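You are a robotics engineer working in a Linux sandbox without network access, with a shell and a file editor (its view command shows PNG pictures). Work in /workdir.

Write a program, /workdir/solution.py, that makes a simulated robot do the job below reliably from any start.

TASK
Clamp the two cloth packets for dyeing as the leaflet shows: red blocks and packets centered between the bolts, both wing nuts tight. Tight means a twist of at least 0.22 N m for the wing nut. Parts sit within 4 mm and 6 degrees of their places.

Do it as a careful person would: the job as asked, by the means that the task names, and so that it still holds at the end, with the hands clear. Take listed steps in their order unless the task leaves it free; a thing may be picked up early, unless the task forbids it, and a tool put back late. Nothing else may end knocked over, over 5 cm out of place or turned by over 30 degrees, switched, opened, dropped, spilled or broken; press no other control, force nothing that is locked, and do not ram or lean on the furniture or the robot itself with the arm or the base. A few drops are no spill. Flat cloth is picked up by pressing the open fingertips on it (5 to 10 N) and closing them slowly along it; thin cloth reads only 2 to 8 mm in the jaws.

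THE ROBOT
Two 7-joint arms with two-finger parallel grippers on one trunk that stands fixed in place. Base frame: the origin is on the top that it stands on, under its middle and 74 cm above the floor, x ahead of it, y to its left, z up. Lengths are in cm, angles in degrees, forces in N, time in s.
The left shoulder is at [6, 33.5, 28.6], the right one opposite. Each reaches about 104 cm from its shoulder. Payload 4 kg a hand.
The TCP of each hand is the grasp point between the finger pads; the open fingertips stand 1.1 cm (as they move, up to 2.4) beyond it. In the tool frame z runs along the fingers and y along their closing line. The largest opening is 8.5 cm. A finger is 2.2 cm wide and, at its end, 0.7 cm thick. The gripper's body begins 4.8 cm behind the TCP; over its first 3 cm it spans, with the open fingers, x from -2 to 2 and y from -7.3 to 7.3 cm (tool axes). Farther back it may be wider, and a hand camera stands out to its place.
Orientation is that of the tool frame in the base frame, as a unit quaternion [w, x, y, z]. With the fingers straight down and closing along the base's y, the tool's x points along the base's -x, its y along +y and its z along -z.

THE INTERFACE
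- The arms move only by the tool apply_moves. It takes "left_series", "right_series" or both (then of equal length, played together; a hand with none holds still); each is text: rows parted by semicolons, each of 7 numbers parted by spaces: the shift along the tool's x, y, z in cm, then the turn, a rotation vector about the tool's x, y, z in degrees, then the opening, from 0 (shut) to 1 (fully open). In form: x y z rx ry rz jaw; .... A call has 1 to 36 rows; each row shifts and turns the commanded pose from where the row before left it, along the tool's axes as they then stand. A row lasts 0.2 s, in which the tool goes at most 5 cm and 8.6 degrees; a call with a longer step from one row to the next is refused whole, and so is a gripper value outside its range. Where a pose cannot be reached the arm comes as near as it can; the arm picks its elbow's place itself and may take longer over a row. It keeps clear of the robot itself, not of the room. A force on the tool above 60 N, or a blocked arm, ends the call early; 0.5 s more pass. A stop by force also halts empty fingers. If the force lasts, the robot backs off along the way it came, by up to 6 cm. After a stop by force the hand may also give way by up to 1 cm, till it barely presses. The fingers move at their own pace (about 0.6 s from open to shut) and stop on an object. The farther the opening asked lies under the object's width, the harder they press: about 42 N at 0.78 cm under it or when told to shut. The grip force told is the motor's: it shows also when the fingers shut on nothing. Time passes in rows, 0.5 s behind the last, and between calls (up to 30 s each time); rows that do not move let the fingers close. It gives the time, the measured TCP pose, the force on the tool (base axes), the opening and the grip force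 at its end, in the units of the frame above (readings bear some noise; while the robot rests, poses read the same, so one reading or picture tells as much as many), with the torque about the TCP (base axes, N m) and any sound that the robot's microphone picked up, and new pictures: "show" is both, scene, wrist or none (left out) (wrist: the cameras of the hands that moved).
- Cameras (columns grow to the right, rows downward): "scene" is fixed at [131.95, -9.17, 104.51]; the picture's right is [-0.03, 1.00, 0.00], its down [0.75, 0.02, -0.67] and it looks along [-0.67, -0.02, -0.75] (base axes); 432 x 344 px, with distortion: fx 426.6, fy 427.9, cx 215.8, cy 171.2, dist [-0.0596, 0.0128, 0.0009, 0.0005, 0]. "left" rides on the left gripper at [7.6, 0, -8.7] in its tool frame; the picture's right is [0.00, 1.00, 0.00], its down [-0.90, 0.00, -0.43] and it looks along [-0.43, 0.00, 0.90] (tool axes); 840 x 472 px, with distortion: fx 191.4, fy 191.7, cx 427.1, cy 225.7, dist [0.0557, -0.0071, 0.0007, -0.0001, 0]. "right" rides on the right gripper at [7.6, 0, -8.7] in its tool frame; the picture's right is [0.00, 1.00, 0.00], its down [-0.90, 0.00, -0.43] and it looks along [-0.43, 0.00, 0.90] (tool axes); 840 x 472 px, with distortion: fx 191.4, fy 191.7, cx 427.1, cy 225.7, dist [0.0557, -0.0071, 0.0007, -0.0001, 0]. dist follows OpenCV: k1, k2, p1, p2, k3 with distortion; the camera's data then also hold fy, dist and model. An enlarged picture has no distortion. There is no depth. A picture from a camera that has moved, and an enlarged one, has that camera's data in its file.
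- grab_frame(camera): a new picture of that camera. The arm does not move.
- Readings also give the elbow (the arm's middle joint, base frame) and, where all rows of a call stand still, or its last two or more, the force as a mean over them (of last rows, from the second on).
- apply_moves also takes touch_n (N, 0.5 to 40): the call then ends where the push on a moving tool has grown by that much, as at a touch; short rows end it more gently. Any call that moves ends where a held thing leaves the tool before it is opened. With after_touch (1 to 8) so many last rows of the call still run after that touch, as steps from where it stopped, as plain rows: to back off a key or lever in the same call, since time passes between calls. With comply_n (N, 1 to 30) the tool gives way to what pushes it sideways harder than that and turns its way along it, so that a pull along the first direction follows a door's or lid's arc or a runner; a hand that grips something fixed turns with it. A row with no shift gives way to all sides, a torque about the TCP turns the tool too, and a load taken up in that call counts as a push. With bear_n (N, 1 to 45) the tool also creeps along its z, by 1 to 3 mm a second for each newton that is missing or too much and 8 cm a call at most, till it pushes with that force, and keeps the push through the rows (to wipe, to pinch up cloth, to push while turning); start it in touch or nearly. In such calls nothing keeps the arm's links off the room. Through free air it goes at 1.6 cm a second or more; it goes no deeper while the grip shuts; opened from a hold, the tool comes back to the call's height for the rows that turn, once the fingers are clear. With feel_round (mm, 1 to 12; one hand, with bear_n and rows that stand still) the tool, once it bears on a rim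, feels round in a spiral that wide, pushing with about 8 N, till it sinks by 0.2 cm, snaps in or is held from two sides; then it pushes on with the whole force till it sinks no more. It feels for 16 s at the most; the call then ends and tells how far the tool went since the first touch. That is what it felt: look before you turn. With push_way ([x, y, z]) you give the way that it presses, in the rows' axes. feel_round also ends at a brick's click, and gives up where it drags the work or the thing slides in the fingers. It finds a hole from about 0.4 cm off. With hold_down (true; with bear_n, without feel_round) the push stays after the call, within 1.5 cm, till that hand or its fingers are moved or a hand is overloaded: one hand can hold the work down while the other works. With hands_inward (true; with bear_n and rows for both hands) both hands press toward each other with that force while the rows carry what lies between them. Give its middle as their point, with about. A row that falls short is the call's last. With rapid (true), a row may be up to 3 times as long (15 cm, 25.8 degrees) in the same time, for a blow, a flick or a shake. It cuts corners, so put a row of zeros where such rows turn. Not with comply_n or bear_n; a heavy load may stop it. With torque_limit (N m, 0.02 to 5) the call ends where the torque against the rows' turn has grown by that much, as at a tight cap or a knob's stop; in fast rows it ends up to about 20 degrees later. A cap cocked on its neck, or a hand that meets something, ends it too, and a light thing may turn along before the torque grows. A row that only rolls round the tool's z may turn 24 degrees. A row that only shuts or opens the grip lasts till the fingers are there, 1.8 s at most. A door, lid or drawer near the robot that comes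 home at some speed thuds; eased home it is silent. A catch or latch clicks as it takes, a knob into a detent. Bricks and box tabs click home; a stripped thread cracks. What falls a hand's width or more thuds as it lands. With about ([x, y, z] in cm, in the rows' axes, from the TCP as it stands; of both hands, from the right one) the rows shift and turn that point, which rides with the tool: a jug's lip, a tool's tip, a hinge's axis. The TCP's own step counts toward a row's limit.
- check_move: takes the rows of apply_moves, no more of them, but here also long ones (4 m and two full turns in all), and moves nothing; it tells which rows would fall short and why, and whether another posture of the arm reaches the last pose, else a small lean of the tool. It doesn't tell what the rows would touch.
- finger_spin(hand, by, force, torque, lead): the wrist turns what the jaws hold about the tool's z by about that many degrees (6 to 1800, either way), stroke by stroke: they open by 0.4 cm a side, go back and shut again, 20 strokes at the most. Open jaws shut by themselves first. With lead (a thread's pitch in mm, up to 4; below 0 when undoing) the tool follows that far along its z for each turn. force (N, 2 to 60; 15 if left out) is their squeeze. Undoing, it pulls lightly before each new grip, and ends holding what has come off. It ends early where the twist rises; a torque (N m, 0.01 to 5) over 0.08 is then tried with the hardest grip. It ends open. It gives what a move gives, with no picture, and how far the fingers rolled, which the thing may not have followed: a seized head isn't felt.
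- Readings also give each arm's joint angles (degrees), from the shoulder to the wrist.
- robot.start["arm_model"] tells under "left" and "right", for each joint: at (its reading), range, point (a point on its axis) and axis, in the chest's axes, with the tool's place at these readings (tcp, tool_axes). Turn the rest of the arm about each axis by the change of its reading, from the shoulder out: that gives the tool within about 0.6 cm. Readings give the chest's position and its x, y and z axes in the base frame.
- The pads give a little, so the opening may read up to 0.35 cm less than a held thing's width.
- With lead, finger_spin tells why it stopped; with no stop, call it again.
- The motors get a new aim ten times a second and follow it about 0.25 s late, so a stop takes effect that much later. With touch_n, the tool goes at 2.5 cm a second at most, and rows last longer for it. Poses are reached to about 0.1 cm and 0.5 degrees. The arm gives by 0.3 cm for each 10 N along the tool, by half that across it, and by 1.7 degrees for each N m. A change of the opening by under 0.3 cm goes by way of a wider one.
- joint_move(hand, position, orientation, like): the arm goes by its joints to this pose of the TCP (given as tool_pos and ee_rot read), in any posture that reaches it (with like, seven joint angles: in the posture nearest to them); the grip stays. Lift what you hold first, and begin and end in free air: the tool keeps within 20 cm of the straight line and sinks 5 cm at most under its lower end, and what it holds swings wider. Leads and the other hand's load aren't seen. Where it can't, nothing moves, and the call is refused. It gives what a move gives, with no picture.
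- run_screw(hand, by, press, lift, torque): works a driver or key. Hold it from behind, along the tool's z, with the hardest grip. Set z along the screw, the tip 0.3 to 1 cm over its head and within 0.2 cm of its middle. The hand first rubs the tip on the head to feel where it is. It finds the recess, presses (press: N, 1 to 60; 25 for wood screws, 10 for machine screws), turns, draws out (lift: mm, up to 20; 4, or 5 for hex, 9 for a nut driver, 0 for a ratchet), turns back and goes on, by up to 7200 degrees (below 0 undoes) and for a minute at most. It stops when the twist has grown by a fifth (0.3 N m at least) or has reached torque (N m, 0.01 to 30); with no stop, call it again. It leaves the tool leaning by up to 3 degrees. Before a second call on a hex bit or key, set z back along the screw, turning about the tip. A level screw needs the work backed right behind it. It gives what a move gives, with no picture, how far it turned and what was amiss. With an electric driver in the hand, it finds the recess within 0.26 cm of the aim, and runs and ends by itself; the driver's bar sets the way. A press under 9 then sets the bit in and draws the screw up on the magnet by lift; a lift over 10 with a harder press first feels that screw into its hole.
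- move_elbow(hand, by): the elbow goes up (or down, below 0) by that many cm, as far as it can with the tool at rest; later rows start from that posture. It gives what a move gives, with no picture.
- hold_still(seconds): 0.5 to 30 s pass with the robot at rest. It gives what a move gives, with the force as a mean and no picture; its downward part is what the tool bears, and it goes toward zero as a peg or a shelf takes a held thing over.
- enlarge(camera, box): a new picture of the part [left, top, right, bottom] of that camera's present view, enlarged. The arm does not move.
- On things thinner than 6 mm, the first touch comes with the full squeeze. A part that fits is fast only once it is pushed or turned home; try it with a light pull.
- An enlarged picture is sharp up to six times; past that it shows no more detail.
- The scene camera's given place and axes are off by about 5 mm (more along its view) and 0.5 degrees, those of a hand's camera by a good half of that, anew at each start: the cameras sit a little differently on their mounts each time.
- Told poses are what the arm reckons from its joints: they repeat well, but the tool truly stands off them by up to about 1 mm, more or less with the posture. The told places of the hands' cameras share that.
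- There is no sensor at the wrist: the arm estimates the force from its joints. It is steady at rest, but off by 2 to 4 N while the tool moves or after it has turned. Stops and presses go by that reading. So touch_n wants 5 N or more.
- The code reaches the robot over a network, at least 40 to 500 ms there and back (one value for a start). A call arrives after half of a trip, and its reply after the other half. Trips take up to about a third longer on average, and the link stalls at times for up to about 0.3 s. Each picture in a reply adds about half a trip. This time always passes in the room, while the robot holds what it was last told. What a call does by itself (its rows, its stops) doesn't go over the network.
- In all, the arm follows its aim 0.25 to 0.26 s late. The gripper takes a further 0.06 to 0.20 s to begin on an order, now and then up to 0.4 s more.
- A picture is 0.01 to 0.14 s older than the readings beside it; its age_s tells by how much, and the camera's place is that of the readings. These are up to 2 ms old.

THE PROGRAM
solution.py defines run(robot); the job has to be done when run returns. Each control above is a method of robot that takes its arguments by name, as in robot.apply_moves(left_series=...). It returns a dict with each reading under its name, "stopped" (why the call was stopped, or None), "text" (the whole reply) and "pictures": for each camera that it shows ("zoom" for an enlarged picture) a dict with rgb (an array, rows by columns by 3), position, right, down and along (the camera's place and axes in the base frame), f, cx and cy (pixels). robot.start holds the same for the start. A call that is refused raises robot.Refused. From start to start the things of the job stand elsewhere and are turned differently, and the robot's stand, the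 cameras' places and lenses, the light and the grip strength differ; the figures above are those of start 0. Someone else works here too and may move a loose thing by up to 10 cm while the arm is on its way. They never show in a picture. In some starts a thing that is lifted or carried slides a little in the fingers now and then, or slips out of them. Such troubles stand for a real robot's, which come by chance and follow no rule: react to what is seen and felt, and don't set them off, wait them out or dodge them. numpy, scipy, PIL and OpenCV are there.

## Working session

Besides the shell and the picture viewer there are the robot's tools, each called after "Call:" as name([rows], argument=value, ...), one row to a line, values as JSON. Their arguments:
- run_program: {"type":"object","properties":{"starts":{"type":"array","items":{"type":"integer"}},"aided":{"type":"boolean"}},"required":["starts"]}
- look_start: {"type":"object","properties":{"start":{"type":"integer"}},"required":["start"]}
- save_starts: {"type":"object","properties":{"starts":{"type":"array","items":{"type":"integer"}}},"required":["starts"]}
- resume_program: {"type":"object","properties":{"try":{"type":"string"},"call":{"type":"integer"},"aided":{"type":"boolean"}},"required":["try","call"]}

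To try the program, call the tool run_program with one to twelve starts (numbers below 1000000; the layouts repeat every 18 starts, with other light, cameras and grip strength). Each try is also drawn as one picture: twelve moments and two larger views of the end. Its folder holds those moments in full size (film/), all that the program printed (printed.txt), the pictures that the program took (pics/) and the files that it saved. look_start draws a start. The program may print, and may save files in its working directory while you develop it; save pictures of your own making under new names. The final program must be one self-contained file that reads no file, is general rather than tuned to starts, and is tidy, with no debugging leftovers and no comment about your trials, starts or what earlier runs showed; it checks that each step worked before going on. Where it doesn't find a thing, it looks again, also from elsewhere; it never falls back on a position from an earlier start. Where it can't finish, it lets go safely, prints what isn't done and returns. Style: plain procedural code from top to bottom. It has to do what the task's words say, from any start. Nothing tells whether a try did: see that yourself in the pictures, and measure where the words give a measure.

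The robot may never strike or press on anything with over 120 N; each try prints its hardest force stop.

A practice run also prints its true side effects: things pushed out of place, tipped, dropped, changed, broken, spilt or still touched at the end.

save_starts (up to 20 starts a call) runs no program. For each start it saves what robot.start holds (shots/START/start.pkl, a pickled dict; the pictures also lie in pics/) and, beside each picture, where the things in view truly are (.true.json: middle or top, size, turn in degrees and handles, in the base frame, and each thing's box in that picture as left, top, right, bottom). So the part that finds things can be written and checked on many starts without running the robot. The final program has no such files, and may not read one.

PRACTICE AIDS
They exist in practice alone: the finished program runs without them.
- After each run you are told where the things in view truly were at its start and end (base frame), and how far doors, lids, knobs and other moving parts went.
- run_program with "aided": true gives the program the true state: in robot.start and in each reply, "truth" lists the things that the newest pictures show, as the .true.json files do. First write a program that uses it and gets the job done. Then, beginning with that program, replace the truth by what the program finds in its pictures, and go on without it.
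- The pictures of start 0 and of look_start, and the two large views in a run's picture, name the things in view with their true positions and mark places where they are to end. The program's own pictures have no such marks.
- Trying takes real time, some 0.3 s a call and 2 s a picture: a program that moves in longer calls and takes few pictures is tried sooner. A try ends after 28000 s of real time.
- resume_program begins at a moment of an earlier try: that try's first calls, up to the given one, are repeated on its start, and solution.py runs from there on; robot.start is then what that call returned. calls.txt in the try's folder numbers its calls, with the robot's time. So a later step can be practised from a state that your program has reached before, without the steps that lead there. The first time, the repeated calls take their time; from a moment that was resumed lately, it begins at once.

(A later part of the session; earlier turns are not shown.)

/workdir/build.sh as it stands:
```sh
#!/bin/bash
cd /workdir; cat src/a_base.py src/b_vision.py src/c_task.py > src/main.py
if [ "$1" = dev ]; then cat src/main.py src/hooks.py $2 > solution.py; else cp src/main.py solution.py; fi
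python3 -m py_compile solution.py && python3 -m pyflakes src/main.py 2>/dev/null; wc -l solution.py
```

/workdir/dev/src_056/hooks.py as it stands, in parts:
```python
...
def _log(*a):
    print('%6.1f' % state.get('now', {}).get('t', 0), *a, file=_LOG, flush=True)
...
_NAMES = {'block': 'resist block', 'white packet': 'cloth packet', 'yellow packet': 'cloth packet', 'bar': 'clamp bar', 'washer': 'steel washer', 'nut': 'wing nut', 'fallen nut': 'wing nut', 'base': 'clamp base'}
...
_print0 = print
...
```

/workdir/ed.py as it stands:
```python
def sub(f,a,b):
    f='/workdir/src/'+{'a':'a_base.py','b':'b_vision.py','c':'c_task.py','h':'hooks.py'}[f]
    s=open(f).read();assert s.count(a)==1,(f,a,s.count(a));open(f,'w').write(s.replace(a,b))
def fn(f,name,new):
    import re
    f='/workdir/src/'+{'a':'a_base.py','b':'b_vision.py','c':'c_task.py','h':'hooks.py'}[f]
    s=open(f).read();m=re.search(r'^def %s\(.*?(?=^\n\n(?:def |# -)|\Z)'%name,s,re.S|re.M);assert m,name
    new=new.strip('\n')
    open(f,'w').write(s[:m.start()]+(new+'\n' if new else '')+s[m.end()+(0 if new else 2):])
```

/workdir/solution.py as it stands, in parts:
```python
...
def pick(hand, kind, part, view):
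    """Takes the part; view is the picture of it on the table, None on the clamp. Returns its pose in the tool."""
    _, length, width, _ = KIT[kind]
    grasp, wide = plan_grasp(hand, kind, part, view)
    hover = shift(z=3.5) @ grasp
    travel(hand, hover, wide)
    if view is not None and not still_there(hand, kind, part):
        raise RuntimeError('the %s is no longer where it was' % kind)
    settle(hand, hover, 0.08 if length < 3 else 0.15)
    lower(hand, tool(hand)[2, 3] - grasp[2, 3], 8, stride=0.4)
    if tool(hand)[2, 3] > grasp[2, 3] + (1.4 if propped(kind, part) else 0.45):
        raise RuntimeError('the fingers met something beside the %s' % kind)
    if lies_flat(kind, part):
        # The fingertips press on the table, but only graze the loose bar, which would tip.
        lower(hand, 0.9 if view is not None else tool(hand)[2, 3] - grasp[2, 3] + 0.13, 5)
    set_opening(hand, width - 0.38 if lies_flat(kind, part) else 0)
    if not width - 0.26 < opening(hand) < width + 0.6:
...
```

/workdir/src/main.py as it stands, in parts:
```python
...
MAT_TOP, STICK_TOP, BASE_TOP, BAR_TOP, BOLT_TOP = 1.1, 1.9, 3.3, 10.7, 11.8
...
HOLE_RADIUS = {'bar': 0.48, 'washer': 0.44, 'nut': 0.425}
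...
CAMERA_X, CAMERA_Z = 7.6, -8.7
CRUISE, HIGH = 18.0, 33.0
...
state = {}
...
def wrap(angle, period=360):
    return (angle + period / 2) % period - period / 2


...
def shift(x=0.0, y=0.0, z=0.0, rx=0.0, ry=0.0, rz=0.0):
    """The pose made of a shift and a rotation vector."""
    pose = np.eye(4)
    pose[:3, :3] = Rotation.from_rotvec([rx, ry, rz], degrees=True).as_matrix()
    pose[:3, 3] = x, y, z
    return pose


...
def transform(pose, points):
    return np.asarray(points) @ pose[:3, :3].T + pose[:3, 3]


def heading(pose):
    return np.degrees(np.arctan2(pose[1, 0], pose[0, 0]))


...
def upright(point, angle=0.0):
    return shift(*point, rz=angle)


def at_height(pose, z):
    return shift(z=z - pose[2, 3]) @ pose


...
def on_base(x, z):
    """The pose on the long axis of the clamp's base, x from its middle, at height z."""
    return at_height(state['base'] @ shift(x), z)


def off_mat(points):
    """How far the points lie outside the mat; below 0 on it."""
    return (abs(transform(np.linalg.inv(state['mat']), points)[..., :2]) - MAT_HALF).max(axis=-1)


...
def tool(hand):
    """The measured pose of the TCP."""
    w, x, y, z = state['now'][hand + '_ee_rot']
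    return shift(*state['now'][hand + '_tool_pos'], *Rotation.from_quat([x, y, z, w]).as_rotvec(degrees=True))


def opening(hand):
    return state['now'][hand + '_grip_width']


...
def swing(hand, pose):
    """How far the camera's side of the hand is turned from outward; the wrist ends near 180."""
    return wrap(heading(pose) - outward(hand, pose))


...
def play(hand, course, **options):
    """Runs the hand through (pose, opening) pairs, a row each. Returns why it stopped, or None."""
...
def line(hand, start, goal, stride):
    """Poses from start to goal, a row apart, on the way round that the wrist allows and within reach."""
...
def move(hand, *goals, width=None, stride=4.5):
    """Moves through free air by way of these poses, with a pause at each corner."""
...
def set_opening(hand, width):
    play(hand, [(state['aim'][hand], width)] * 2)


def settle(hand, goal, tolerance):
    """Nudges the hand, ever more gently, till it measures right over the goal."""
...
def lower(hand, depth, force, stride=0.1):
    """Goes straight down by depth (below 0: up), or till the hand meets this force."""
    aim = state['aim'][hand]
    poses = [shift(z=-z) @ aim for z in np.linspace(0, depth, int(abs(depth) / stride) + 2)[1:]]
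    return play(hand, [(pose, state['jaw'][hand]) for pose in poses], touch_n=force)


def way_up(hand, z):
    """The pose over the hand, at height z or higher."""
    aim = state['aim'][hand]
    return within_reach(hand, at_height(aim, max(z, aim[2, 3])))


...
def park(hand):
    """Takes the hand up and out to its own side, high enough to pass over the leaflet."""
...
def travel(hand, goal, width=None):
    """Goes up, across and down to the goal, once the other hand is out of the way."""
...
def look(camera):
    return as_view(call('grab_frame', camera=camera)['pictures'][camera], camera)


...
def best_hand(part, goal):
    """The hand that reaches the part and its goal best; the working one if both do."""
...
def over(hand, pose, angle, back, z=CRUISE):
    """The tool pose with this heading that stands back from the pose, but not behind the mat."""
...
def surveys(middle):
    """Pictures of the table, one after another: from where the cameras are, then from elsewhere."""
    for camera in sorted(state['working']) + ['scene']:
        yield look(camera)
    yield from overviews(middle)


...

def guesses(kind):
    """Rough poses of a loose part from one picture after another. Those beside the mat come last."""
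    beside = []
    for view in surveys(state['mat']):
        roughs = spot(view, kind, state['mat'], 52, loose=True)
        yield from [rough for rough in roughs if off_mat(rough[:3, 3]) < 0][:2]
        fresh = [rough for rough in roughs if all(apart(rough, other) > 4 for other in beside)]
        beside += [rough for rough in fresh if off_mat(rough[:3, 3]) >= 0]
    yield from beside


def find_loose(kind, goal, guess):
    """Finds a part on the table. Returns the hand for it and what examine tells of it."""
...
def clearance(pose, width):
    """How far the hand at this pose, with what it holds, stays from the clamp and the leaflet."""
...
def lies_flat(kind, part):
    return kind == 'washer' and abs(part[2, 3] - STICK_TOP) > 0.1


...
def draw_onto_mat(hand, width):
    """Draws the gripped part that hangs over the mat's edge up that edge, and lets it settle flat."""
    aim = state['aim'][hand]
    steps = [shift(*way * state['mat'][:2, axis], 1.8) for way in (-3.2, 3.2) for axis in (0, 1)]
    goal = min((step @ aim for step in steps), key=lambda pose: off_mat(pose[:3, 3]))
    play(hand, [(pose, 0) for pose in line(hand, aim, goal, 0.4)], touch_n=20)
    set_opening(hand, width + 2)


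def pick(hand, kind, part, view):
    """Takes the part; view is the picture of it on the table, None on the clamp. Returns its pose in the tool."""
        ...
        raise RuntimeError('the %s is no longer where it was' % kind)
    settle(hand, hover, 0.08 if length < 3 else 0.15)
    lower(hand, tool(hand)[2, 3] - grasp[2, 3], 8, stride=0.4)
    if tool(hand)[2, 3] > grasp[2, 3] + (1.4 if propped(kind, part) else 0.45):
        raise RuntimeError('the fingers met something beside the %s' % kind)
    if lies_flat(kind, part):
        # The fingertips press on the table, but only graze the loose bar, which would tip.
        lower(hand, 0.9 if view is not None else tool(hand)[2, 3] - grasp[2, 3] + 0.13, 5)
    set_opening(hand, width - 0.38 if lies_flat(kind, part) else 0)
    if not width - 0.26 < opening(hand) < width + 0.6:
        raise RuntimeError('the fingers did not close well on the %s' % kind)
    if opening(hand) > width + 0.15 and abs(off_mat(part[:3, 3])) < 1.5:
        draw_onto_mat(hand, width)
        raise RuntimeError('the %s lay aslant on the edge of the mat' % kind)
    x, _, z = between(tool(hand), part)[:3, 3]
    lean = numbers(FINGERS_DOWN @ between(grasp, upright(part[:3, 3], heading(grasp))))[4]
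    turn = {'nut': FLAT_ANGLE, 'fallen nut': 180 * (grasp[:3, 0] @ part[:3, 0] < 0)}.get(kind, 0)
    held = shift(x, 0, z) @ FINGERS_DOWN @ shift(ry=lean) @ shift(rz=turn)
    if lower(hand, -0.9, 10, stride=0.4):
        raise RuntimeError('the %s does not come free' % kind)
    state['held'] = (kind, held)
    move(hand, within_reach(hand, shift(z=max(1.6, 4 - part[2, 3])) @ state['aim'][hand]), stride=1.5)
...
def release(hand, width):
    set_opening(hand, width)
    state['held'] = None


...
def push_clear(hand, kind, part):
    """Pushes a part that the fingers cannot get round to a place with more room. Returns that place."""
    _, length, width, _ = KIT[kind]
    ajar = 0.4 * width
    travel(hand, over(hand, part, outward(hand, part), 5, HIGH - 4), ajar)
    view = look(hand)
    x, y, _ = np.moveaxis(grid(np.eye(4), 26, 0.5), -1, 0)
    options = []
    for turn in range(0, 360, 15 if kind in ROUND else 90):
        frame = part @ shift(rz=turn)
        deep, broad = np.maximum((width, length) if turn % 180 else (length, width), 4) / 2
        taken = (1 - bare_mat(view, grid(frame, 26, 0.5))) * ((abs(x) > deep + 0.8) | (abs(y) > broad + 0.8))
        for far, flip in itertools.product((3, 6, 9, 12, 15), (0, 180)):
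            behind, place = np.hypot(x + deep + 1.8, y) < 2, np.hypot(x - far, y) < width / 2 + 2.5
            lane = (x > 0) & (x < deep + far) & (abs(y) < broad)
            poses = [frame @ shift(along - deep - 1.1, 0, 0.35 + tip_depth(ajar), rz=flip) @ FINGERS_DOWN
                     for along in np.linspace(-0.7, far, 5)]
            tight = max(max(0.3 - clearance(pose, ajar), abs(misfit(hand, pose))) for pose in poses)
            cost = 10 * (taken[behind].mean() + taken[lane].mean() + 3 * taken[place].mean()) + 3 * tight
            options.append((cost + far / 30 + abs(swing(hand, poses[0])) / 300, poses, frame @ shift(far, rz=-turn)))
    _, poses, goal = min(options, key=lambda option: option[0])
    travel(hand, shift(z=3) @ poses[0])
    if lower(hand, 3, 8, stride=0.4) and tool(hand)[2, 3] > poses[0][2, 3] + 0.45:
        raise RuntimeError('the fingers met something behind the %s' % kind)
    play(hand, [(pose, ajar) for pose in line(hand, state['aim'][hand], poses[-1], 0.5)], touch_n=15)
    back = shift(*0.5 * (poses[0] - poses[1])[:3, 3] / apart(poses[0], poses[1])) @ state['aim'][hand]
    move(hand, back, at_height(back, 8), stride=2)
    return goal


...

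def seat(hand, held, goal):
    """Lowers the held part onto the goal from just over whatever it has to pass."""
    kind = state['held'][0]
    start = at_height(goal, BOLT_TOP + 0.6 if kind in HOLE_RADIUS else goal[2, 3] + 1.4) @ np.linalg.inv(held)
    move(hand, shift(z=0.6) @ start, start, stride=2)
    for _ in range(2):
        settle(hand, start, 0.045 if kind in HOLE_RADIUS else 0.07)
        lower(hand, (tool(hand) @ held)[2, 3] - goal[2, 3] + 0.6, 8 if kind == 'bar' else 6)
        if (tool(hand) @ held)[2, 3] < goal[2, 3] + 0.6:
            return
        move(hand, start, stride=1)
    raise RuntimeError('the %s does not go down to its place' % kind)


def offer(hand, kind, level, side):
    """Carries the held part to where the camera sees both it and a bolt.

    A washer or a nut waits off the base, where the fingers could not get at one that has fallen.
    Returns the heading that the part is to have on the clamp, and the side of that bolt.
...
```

View /workdir/view/a.png

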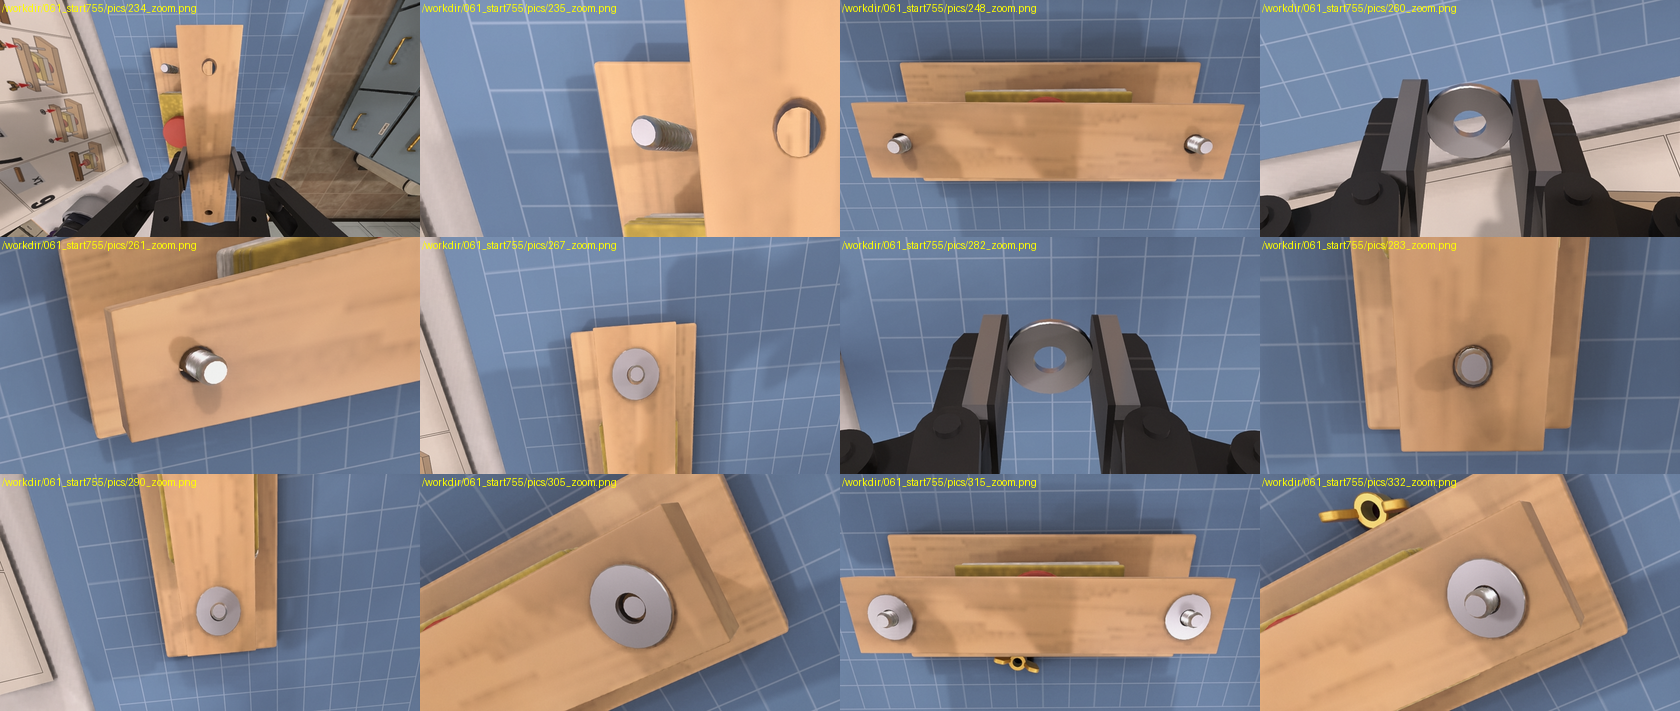

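```bash
cd /workdir; mkdir -p dev/src_061; cp src/*.py dev/src_061/; python3 - <<'E'
from ed import *
fn('c','seat','''
def seat(hand, held, goal):
    """Lowers the held part onto the goal from just over whatever it has to pass.

    A washer stops short and drops the rest of the way, since the fingertips would tip the loose bar.
    """
    kind = state['held'][0]
    start = at_height(goal, BOLT_TOP + 0.6 if kind in HOLE_RADIUS else goal[2, 3] + 1.4) @ np.linalg.inv(held)
    lowest = goal[2, 3] + (0.35 if kind == 'washer' else -0.6)
    move(hand, shift(z=0.6) @ start, start, stride=2)
    for _ in range(2):
        settle(hand, start, 0.045 if kind in HOLE_RADIUS else 0.07)
        lower(hand, (tool(hand) @ held)[2, 3] - lowest, 8 if kind == 'bar' else 6)
        if (tool(hand) @ held)[2, 3] < goal[2, 3] + 0.6:
            return
        move(hand, start, stride=1)
    raise RuntimeError('the %s does not go down to its place' % kind)
''')
sub('c',"play(hand, [(pose, 0) for pose in line(hand, aim, goal, 0.4)], touch_n=20)","play(hand, [(pose, state['jaw'][hand]) for pose in line(hand, aim, goal, 0.4)], touch_n=20)")
sub('c',"""    set_opening(hand, width - 0.38 if lies_flat(kind, part) else 0)
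    if not width - 0.26 < opening(hand) < width + 0.6:
        raise RuntimeError('the fingers did not close well on the %s' % kind)
    if opening(hand) > width + 0.15 and abs(off_mat(part[:3, 3])) < 1.5:
""","""
    # A firm grip would turn a bar that hangs over the mat's edge up on its side.
    at_edge = abs(off_mat(part[:3, 3])) < 1.5
    hanging = at_edge and kind == 'bar'
    set_opening(hand, width - 0.38 if lies_flat(kind, part) else width - 0.2 if hanging else 0)
    if not (hanging or width - 0.26 < opening(hand) < width + 0.6):
        raise RuntimeError('the fingers did not close well on the %s' % kind)
    if hanging or (at_edge and opening(hand) > width + 0.15):
""")
sub('c',"raise RuntimeError('the %s lay aslant on the edge of the mat' % kind)","raise RuntimeError('the %s lay on the edge of the mat' % kind)")
sub('c','''def guesses(kind):''','''def look_behind():
    """A picture from over the side of the clamp that faces the leaflet, which the clamp hides from elsewhere."""
    hand = best_hand(state['base'], state['base'])
    travel(hand, over(hand, state['base'], heading(state['mat']) - 90, CAMERA_X + 6, HIGH - 4))
    yield look(hand)


def guesses(kind):''')
sub('c',"    for view in surveys(state['mat']):\n        roughs","    for view in itertools.chain(surveys(state['mat']), look_behind()):\n        roughs")
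sub('c',"for far, flip in itertools.product((3, 6, 9, 12, 15), (0, 180)):","for far, flip in itertools.product((3, 6, 9, 12, 15), range(0, 360, 90 if kind == 'nut' else 180)):")
E
cat > dev/x14.py <<'E'
import random as _r
def truth(kind, near):
    T=[t for t in state['now']['truth'] if t['name']==_NAMES[kind]]
    return min(T, key=lambda t: np.linalg.norm(np.array(t['centre'])-near[:3,3])) if T else None
def rel(t):
    if t is None: return 'unseen'
    p=transform(np.linalg.inv(at_height(state['base'],0)),t['centre'])
    return '(%.1f %.1f z%.1f y%.0f t%s)'%(*p,wrap(t['yaw']-heading(state['base']),180),t['tilt'])
_inst=install
def install(step,carried=False):
    if step==8 and not carried:
        hand,shape,part,view=find_loose('nut',on_base(0,10),None)
        held=pick(hand,shape,part,view)
        s=np.sign(state['base'][:2,1]@state['mat'][:2,1])
        a=heading(state['mat'])+90
        at=upright(transform(state['base'],[_r.uniform(-5,5),s*6.0,0])[:2].tolist()+[4.0],a+_r.choice([-1,1])*_r.uniform(60,90))
        if abs(swing(hand,at))>100: at=at@shift(rz=180)
        pose=at@np.linalg.inv(held)
        while clearance(pose,3)<0.0: pose=shift(z=0.5)@pose
        travel(hand,pose); release(hand,2.6); move(hand,way_up(hand,CRUISE)); look(hand)
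        _print0('DROP from z%.1f'%(pose@held)[2,3],rel(truth('nut',at)))
        park(hand)
    return _inst(step,carried)
_pr=print
def print(*a,**k):
    if 'file' in k: return _pr(*a,**k)
    _log('!!',*a); _print0('%.0f'%state['now']['t'],' '.join(str(x) for x in a).replace('Trying again: the ','  ')[:60])
def tighten_both(): pass
def run_down(side): pass
E
./build.sh dev dev/x14.py; awk 'length>120' src/main.py
```

```text
1635 solution.py
```

Call:
run_program(starts=[8,22,26,107], aided=true)

```text
start 8: the program ran to its end; ended at 605 s after 360 calls; force stops 0; side effects: none; picture: runs/062_start8/film.png
truly, at the start (base frame, cm): resist block middle [64.5, -22.2, 1.8], turned -144.0 degrees; cloth packet middle [46.5, -28.0, 1.9], turned 93.0 degrees; cloth packet middle [55.0, -28.0, 1.9], turned 86.0 degrees; resist block middle [64.0, -32.5, 1.8], turned 90.0 degrees; clamp bar middle [72.6, 3.7, 1.7], turned -91.0 degrees; steel washer middle [63.5, 15.0, 2.0], turned 90.0 degrees; steel washer middle [55.5, 15.0, 2.0], turned 90.0 degrees; wing nut middle [63.4, 21.1, 2.2], turned 61.0 degrees; wing nut middle [55.5, 23.0, 2.2], turned 130.0 degrees; clamp base middle [51.5, -5.0, 6.4], turned 90.0 degrees; clamp leaflet middle [23.3, -2.9, 13.3], turned 83.0 degrees; project board middle [55.5, -5.0, 1.0], turned 90.0 degrees
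truly, at the end (base frame, cm): resist block middle [51.5, -4.9, 3.9], turned -68.0 degrees; cloth packet middle [51.5, -5.0, 5.4], turned 90.0 degrees; cloth packet middle [51.5, -5.0, 7.0], turned 90.0 degrees; resist block middle [51.5, -5.0, 8.4], turned -180.0 degrees; clamp bar middle [51.5, -5.0, 9.9], turned -90.0 degrees; steel washer middle [51.5, -12.9, 10.8], turned 145.0 degrees; steel washer middle [51.5, 3.1, 10.8], turned -1.0 degrees; wing nut middle [45.4, -6.3, 2.2], turned -99.0 degrees; wing nut middle [51.5, 3.0, 12.6], turned 80.0 degrees; yellow t-shirt middle [37.7, 52.1, 3.2], its own corners (two of the hem, then the upper outer ends) [[45.6, 52.6, 0.1], [38.4, 51.7, 0.1], [32.7, 61.9, 0.1], [43.2, 44.4, 0.1]], the middle of its top edge [29.3, 54.3, 0.5], 20% lying open
46   block is no longer where it was
191   bar lay on the edge of the mat
DROP from z9.0 (-1.3 6.1 z2.2 y-9 t0)
384   fingers met something beside the nut
392   fingers met something beside the nut
405   fingers met something behind the nut
418   fingers met something beside the nut
428   fingers met something beside the nut
441   fingers met something behind the nut
455   fingers met something beside the nut
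464   fingers met something beside the nut
477   fingers met something behind the nut
488   fingers met something beside the nut
497   fingers met something beside the nut
510   fingers met something behind the nut
522   fingers met something beside the nut
530   fingers met something beside the nut
543   fingers met something behind the nut
555   fingers met something beside the nut
564   fingers met something beside the nut
577   fingers met something behind the nut
590   fingers met something beside the nut
599   fingers met something beside the nut
599 Gave up: no way is found to put the nut in its place. Not do

start 22: the program ran to its end; ended at 548 s after 271 calls; force stops 1, the hardest at 62 N; side effects: none; picture: runs/062_start22/film.png
truly, at the start (base frame, cm): resist block middle [62.6, -24.4, 1.8], turned 45.0 degrees; cloth packet middle [46.5, -28.0, 1.9], turned 93.0 degrees; cloth packet middle [55.0, -28.0, 1.9], turned 86.0 degrees; resist block middle [64.0, -32.5, 1.8], turned 90.0 degrees; clamp bar middle [72.8, -15.3, 1.6], turned 91.0 degrees; steel washer middle [63.5, 15.0, 2.0], turned 90.0 degrees; steel washer middle [55.5, 15.0, 2.0], turned 90.0 degrees; wing nut middle [63.5, 23.0, 2.2], turned 110.0 degrees; wing nut middle [53.6, 23.3, 2.2], turned 9.0 degrees; clamp leaflet middle [23.2, 1.5, 13.3], turned 98.0 degrees; clamp base middle [51.5, -5.0, 6.4], turned 90.0 degrees; project board middle [55.5, -5.0, 1.0], turned 90.0 degrees
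truly, at the end (base frame, cm): cloth packet middle [52.1, -5.0, 5.4], turned 92.0 degrees; cloth packet middle [52.3, -4.8, 7.0], turned 91.0 degrees; resist block middle [52.4, -4.8, 8.4], turned -180.0 degrees; clamp bar middle [51.9, -5.0, 9.9], turned 91.0 degrees; steel washer middle [51.9, -13.0, 10.8], turned 147.0 degrees; steel washer middle [51.7, 2.9, 10.8], turned 26.0 degrees; wing nut middle [51.6, 2.9, 12.6], turned 83.0 degrees; wing nut middle [51.9, -13.1, 12.6], turned 97.0 degrees; yellow t-shirt middle [37.7, 52.1, 3.2], its own corners (two of the hem, then the upper outer ends) [[45.6, 52.5, 0.1], [38.4, 51.7, 0.1], [32.8, 61.9, 0.1], [43.2, 44.4, 0.1]], the middle of its top edge [29.3, 54.3, 0.5], 20% lying open
237   bar lay on the edge of the mat
DROP from z9.0 (-1.4 5.9 z2.2 y20 t0)
471   fingers met something beside the nut
480   fingers met something beside the nut
544 Done: the packets are clamped and both wing nuts are tight.

start 26: the program ran to its end; ended at 560 s after 301 calls; force stops 0; side effects: none; picture: runs/062_start26/film.png
truly, at the start (base frame, cm): resist block middle [64.5, -22.2, 1.8], turned -144.0 degrees; cloth packet middle [46.5, -28.0, 1.9], turned 93.0 degrees; cloth packet middle [55.0, -28.0, 1.9], turned 86.0 degrees; resist block middle [64.0, -32.5, 1.8], turned 90.0 degrees; clamp bar middle [72.6, 3.7, 1.7], turned -91.0 degrees; steel washer middle [63.5, 15.0, 2.0], turned 90.0 degrees; steel washer middle [55.5, 15.0, 2.0], turned 90.0 degrees; wing nut middle [63.4, 21.1, 2.2], turned 61.0 degrees; wing nut middle [55.5, 23.0, 2.2], turned 130.0 degrees; clamp base middle [51.5, -5.0, 6.4], turned 90.0 degrees; project board middle [55.5, -5.0, 1.0], turned 90.0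 degrees; clamp leaflet middle [23.3, -2.9, 13.3], turned 83.0 degrees; yellow t-shirt middle [37.7, 52.1, 3.2], its own corners (two of the hem, then the upper outer ends) [[45.6, 52.6, 0.1], [38.4, 51.7, 0.1], [32.7, 61.9, 0.1], [43.2, 44.4, 0.1]], the middle of its top edge [29.3, 54.3, 0.5], 20% lying open
truly, at the end (base frame, cm): cloth packet middle [51.6, -5.0, 5.4], turned -90.0 degrees; cloth packet middle [51.6, -5.0, 7.0], turned 90.0 degrees; resist block middle [51.6, -4.9, 8.4], turned -180.0 degrees; clamp bar middle [51.6, -5.0, 9.9], turned -90.0 degrees; steel washer middle [51.5, -12.9, 10.8], turned 144.0 degrees; steel washer middle [51.5, 3.1, 10.8], turned -3.0 degrees; wing nut middle [51.5, -13.0, 12.6], turned 98.0 degrees; wing nut middle [51.5, 3.0, 12.6], turned 84.0 degrees; yellow t-shirt middle [37.7, 52.1, 3.2], its own corners (two of the hem, then the upper outer ends) [[45.6, 52.6, 0.1], [38.4, 51.7, 0.1], [32.7, 61.9, 0.1], [43.2, 44.4, 0.1]], the middle of its top edge [29.3, 54.3, 0.5], 20% lying open
88   white packet is no longer where it was
250   bar lay on the edge of the mat
DROP from z8.5 (4.2 5.9 z2.2 y-14 t0)
456   fingers met something beside the nut
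467   fingers met something beside the nut
498   fingers met something beside the nut
555 Done: the packets are clamped and both wing nuts are tight.

start 107: the program ran to its end; ended at 346 s after 191 calls; force stops 0; side effects: none; picture: runs/062_start107/film.png
truly, at the start (base frame, cm): resist block middle [38.5, -23.0, 1.8], turned 45.0 degrees; cloth packet middle [23.0, -15.6, 1.9], turned 47.0 degrees; cloth packet middle [29.7, -19.8, 1.9], turned 41.0 degrees; resist block middle [32.9, -29.4, 1.8], turned 45.0 degrees; clamp bar middle [53.0, -10.6, 1.9], turned 47.0 degrees; steel washer middle [66.1, 4.6, 2.0], turned 45.0 degrees; steel washer middle [60.5, 10.2, 2.0], turned 45.0 degrees; wing nut middle [71.8, 10.2, 2.2], turned 65.0 degrees; wing nut middle [67.1, 14.5, 2.2], turned 65.0 degrees; clamp leaflet middle [31.2, 23.1, 13.3], turned 46.0 degrees; clamp base middle [43.5, -1.1, 6.4], turned 45.0 degrees; project board middle [46.3, -3.9, 1.0], turned 45.0 degrees
truly, at the end (base frame, cm): resist block middle [43.5, -1.0, 3.9], turned 75.0 degrees; cloth packet middle [43.5, -1.0, 5.4], turned 45.0 degrees; cloth packet middle [43.5, -1.0, 7.0], turned 45.0 degrees; resist block middle [43.5, -1.0, 8.4], turned 75.0 degrees; clamp bar middle [43.5, -1.1, 9.9], turned 45.0 degrees; steel washer middle [37.8, -6.7, 10.8], turned 135.0 degrees; steel washer middle [49.1, 4.6, 10.8], turned 25.0 degrees; wing nut middle [49.2, 4.6, 12.6], turned -99.0 degrees; wing nut middle [70.6, 7.5, 2.2], turned 68.0 degrees; clamp leaflet middle [31.2, 23.1, 13.3], turned 46.0 degrees; yellow t-shirt middle [74.1, 49.0, 3.2], its own corners (two of the hem, then the upper outer ends) [[80.0, 43.8, 0.1], [74.3,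 48.3, 0.1], [77.6, 59.5, 0.1], [72.5, 39.7, 0.1]], the middle of its top edge [69.8, 56.5, 0.5], 20% lying open; yarn cake middle [47.7, 72.5, 3.0], turned 18.0 degrees
340 Gave up: the nut is no longer where it was. Not done: nut, t
```

```bash
cd /workdir; awk '$1>478 && $1<512' runs/062_start22/log.txt | grep -v "circle\|  fit" | cut -c1-250 | head -50; echo; awk '$1>465 && $1<500' runs/062_start26/log.txt | grep "#\|push_clear\|truth" | cut -c1-200 | head -30
```

```text
 478.6    #240 r 13  D[45.65 -6.44 8.32|h87.1 t2.0] w 3.12 F [-8.0, -5.1, 23.6] Tz -0.33 J 27 38 -11 100 11 42 44  ['stops so far: 1, the hardest at 62 N']
 478.6         truth mp bar(51.7 -4.9 9.8 y90.0 t4) packet(52.0 -4.8 6.9 y90.0 t1) washer(51.6 -13.0 10.6 y145.0 t4) washer(51.6 3.0 10.9 y25.0 t4)
 478.6         truth  block(51.9 -4.8 3.9 y120.0 t0)  block(52.1 -4.7 8.4 y179.0 t3) packet(51.9 -4.9 5.4 y90.0 t1) packet(52.0 -4.7 6.9 y90.0 t1)
 478.6 still_there (right nut [45.61 -6.45 1.10|h-70.3 t0.0]) -> True  c0.1
 480.5    #242 r 12 {'touch_n': 8} D[45.57 -6.36 8.32|h86.9 t3.1] w 3.12 F [-1.4, -1.6, 3.6] Tz -0.05 J 28 37 -10 101 11 40 42 stopped in row 2 (right hand): the force on the tool changed by as much as was asked; the commanded pose now lies on the ro
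 480.5         truth mp bar(51.7 -4.9 9.8 y90.0 t0) packet(52.1 -4.7 7.0 y90.0 t0) washer(51.6 -12.9 10.7 y145.0 t0) washer(51.6 3.0 10.8 y25.0 t0)
 480.5 !! Trying again: the fingers met something beside the nut
 480.5 == let_go ()
 481.9    #243 r 3  D[45.69 -6.41 17.92|h86.8 t2.7] w 3.16 F [-0.4, 1.9, -1.0] Tz 0.02 J 25 29 -13 94 9 56 45  ['stops so far: 1, the hardest at 62 N']
 481.9         truth washer(51.6 -12.9 10.8 y145.0 t0) washer(51.7 3.0 10.8 y25.0 t0)
 481.9 let_go () -> None  c0.0
 484.4    #244 r 9  D[39.55 -10.71 17.95|h34.0 t0.8] w 3.16 F [1.6, 3.5, -4.1] Tz 0.11 J 32 22 -2 105 0 54 0  ['stops so far: 1, the hardest at 62 N']
 484.4 spot (view245 nut [45.61 -6.45 1.10|h-70.3 t0.0] 4) -> ([45.61 -6.45 1.10|h0.0 t0.0])  c0.0
 484.4 measure (view245 fallen nut [45.61 -6.45 1.10|h0.0 t0.0]) -> None TRUE [45.6, -6.4, 2.2] y-70.0 t0 z1.1 c0.0
 484.4 measure (view245 nut [45.61 -6.45 1.10|h0.0 t0.0]) -> [45.63 -6.44 1.10|h-70.3 t0.0] TRUE [45.6, -6.4, 2.2] y-70.0 t0 z1.1 c0.0
 486.8    #246 r 5  D[41.76 -9.29 28.91|h34.0 t0.8] w 0.68 F [0.1, 3.0, -1.6] Tz 0.11 J 32 18 -2 88 0 75 0  ['stops so far: 1, the hardest at 62 N']
 493.4    #248 r 25  D[45.33 -2.69 6.75|h-175.2 t0.7] w 0.68 F [0.5, -3.1, 5.0] Tz -0.23 J 22 45 -26 93 24 49 127  ['stops so far: 1, the hardest at 62 N']
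 495.9    #249 r 8 {'touch_n': 8} D[45.37 -2.68 3.75|h-175.2 t0.7] w 0.68 F [-0.7, 1.8, -0.7] Tz 0.01 J 22 48 -25 94 26 45 126  ['stops so far: 1, the hardest at 62 N']
 503.1    #250 r 32 {'touch_n': 15} D[46.58 -18.40 3.78|h-175.3 t0.7] w 0.68 F [-0.7, -1.3, -0.2] Tz -0.04 J 3 42 -25 108 28 37 139  ['stops so far: 1, the hardest at 62 N']
 503.1         truth  block(52.4 -4.8 8.4 y-180.0 t0) mp bar(51.9 -4.9 9.9 y91.0 t0) ng nut(46.0 -20.8 2.2 y-59.0 t0) ng nut(51.6 2.9 12.6 y83.0 t0) p base(51.8 -5.1 6.4 y91.0 t0) packet(52.1 -5.0 5.4 y92.0 t0) packet(52.3 -4.8 7.0 y91.0 t0) washer(5
 504.8    #251 r 5  D[46.63 -17.86 7.91|h-175.3 t0.7] w 0.68 F [-2.2, 0.6, 1.1] Tz 0.04 J 1 38 -29 106 26 43 141  ['stops so far: 1, the hardest at 62 N']
 504.8 push_clear (right nut [45.63 -6.44 1.10|h-70.3 t0.0]) -> [46.84 -21.39 1.10|h-70.3 t0.0]  c0.6
 511.0    #252 r 27  D[39.69 -23.51 17.98|h15.9 t0.5] w 0.68 F [2.7, 3.2, -4.9] Tz 0.45 J 18 15 3 115 -2 50 2  ['stops so far: 1, the hardest at 62 N']
 511.0 spot (view253 nut [46.84 -21.39 1.10|h-70.3 t0.0] 4) -> ([46.04 -20.79 1.10|h0.0 t0.0])  c0.0
 511.0 measure (view253 fallen nut [46.04 -20.79 1.10|h0.0 t0.0]) -> None TRUE [46.0, -20.8, 2.2] y-59.0 t0 z1.1 c0.0
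 511.0 measure (view253 nut [46.04 -20.79 1.10|h0.0 t0.0]) -> [46.02 -20.84 1.10|h-59.4 t0.0] TRUE [46.0, -20.8, 2.2] y-59.0 t0 z1.1 c0.0
 511.0 plan_grasp (right nut [46.02 -20.84 1.10|h-59.4 t0.0] view253) -> (D[46.02 -20.84 3.72|h98.1 t0.0] 3.14)  c0.0

 467.0    #250 r 9 {'touch_n': 8} D[44.89 -1.03 5.34|h55.1 t21.5] w 3.17 F [-2.0, -0.5, 0.0] Tz -0.01 J 42 37 1 117 30 6 -17 stopped in row 8 (right hand): the force on the tool changed by as much as 
 468.2    #251 r 3  D[44.90 -1.10 17.97|h55.1 t21.5] w 3.17 F [0.1, -0.4, -1.1] Tz -0.05 J 29 23 -16 110 22 29 -7  
 470.3    #252 r 7  D[39.69 -5.50 18.01|h39.5 t0.2] w 3.17 F [-0.8, -0.8, 0.8] Tz 0.1 J 27 26 -18 99 9 56 -8  
 472.3    #254 r 5  D[41.75 -3.88 28.98|h39.5 t0.2] w 0.53 F [-2.3, -1.1, -0.8] Tz -0.05 J 27 23 -18 82 7 76 -6  
 478.6    #256 r 24  D[45.56 3.15 6.85|h-178.9 t0.1] w 0.53 F [3.5, 2.6, 4.5] Tz 0.41 J 20 53 -42 84 39 58 110  
 480.4    #257 ELBOW right D[45.53 3.12 6.89|h-178.9 t0.2] [34.0, 46.1, -14.2, 85.4, 13.1, 50.1, 128.7] [31.41, -16.5, 57.88] None 
 482.7    #258 r 8 {'touch_n': 8} D[45.62 3.20 4.20|h-179.0 t0.8] w 0.53 F [0.1, 1.6, 6.8] Tz -0.03 J 34 48 -14 87 14 46 127  
 485.0    #259 r 8 {'touch_n': 15} D[45.57 -0.62 3.83|h-178.7 t0.2] w 0.53 F [-1.1, -0.7, -1.2] Tz 0.02 J 30 47 -14 92 15 43 130  
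 485.0         truth ng nut(45.2 -3.7 2.2 y-134.0 t0) ng nut(51.5 3.0 12.6 y84.0 t0)
 486.6    #260 r 5  D[45.60 -0.12 7.96|h-178.7 t0.2] w 0.53 F [-0.4, -0.3, 0.3] Tz 0.0 J 30 43 -16 90 14 49 130  
 486.6 push_clear (right nut [45.56 -0.65 1.10|h76.2 t0.0]) -> [45.62 -3.65 1.10|h76.2 t0.0]  c0.5
 492.1    #261 r 24  D[39.60 -8.24 17.98|h36.8 t0.3] w 0.53 F [-5.8, -5.2, -7.7] Tz -0.34 J 50 23 19 104 -9 54 10  
 494.8    #263 r 8  D[44.60 -3.96 7.33|h23.8 t20.0] w 3.12 F [-4.6, -4.1, -5.7] Tz -0.19 J 51 33 15 118 -14 10 -3  
 497.5    #265 r 9 {'touch_n': 8} D[44.55 -3.96 5.10|h23.8 t19.9] w 3.12 F [-0.9, -0.6, -0.2] Tz 0.03 J 50 36 13 119 -14 6 -3 stopped in row 8 (right hand): the force on the tool changed by as much as
 498.8    #266 r 3  D[44.57 -4.02 18.05|h23.7 t20.0] w 3.12 F [1.0, 0.0, -1.5] Tz -0.11 J 58 21 24 112 -8 29 -8  
```

```bash
cd /workdir; python3 - <<'E'
from ed import *
sub('c',"""    hover = shift(z=3.5) @ grasp
    travel(hand, hover, wide)
""","""    hover = shift(z=3.5) @ grasp
    if view is not None and clearance(hover, wide) < -0.6:
        raise RuntimeError('the hand has no room over the %s' % kind)
    travel(hand, hover, wide)
""")
E
./build.sh; awk 'length>120' solution.py; cp solution.py dev/solution_063.py; grep -c "truth\|_log" solution.py
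```

```text
1531 solution.py
0
```

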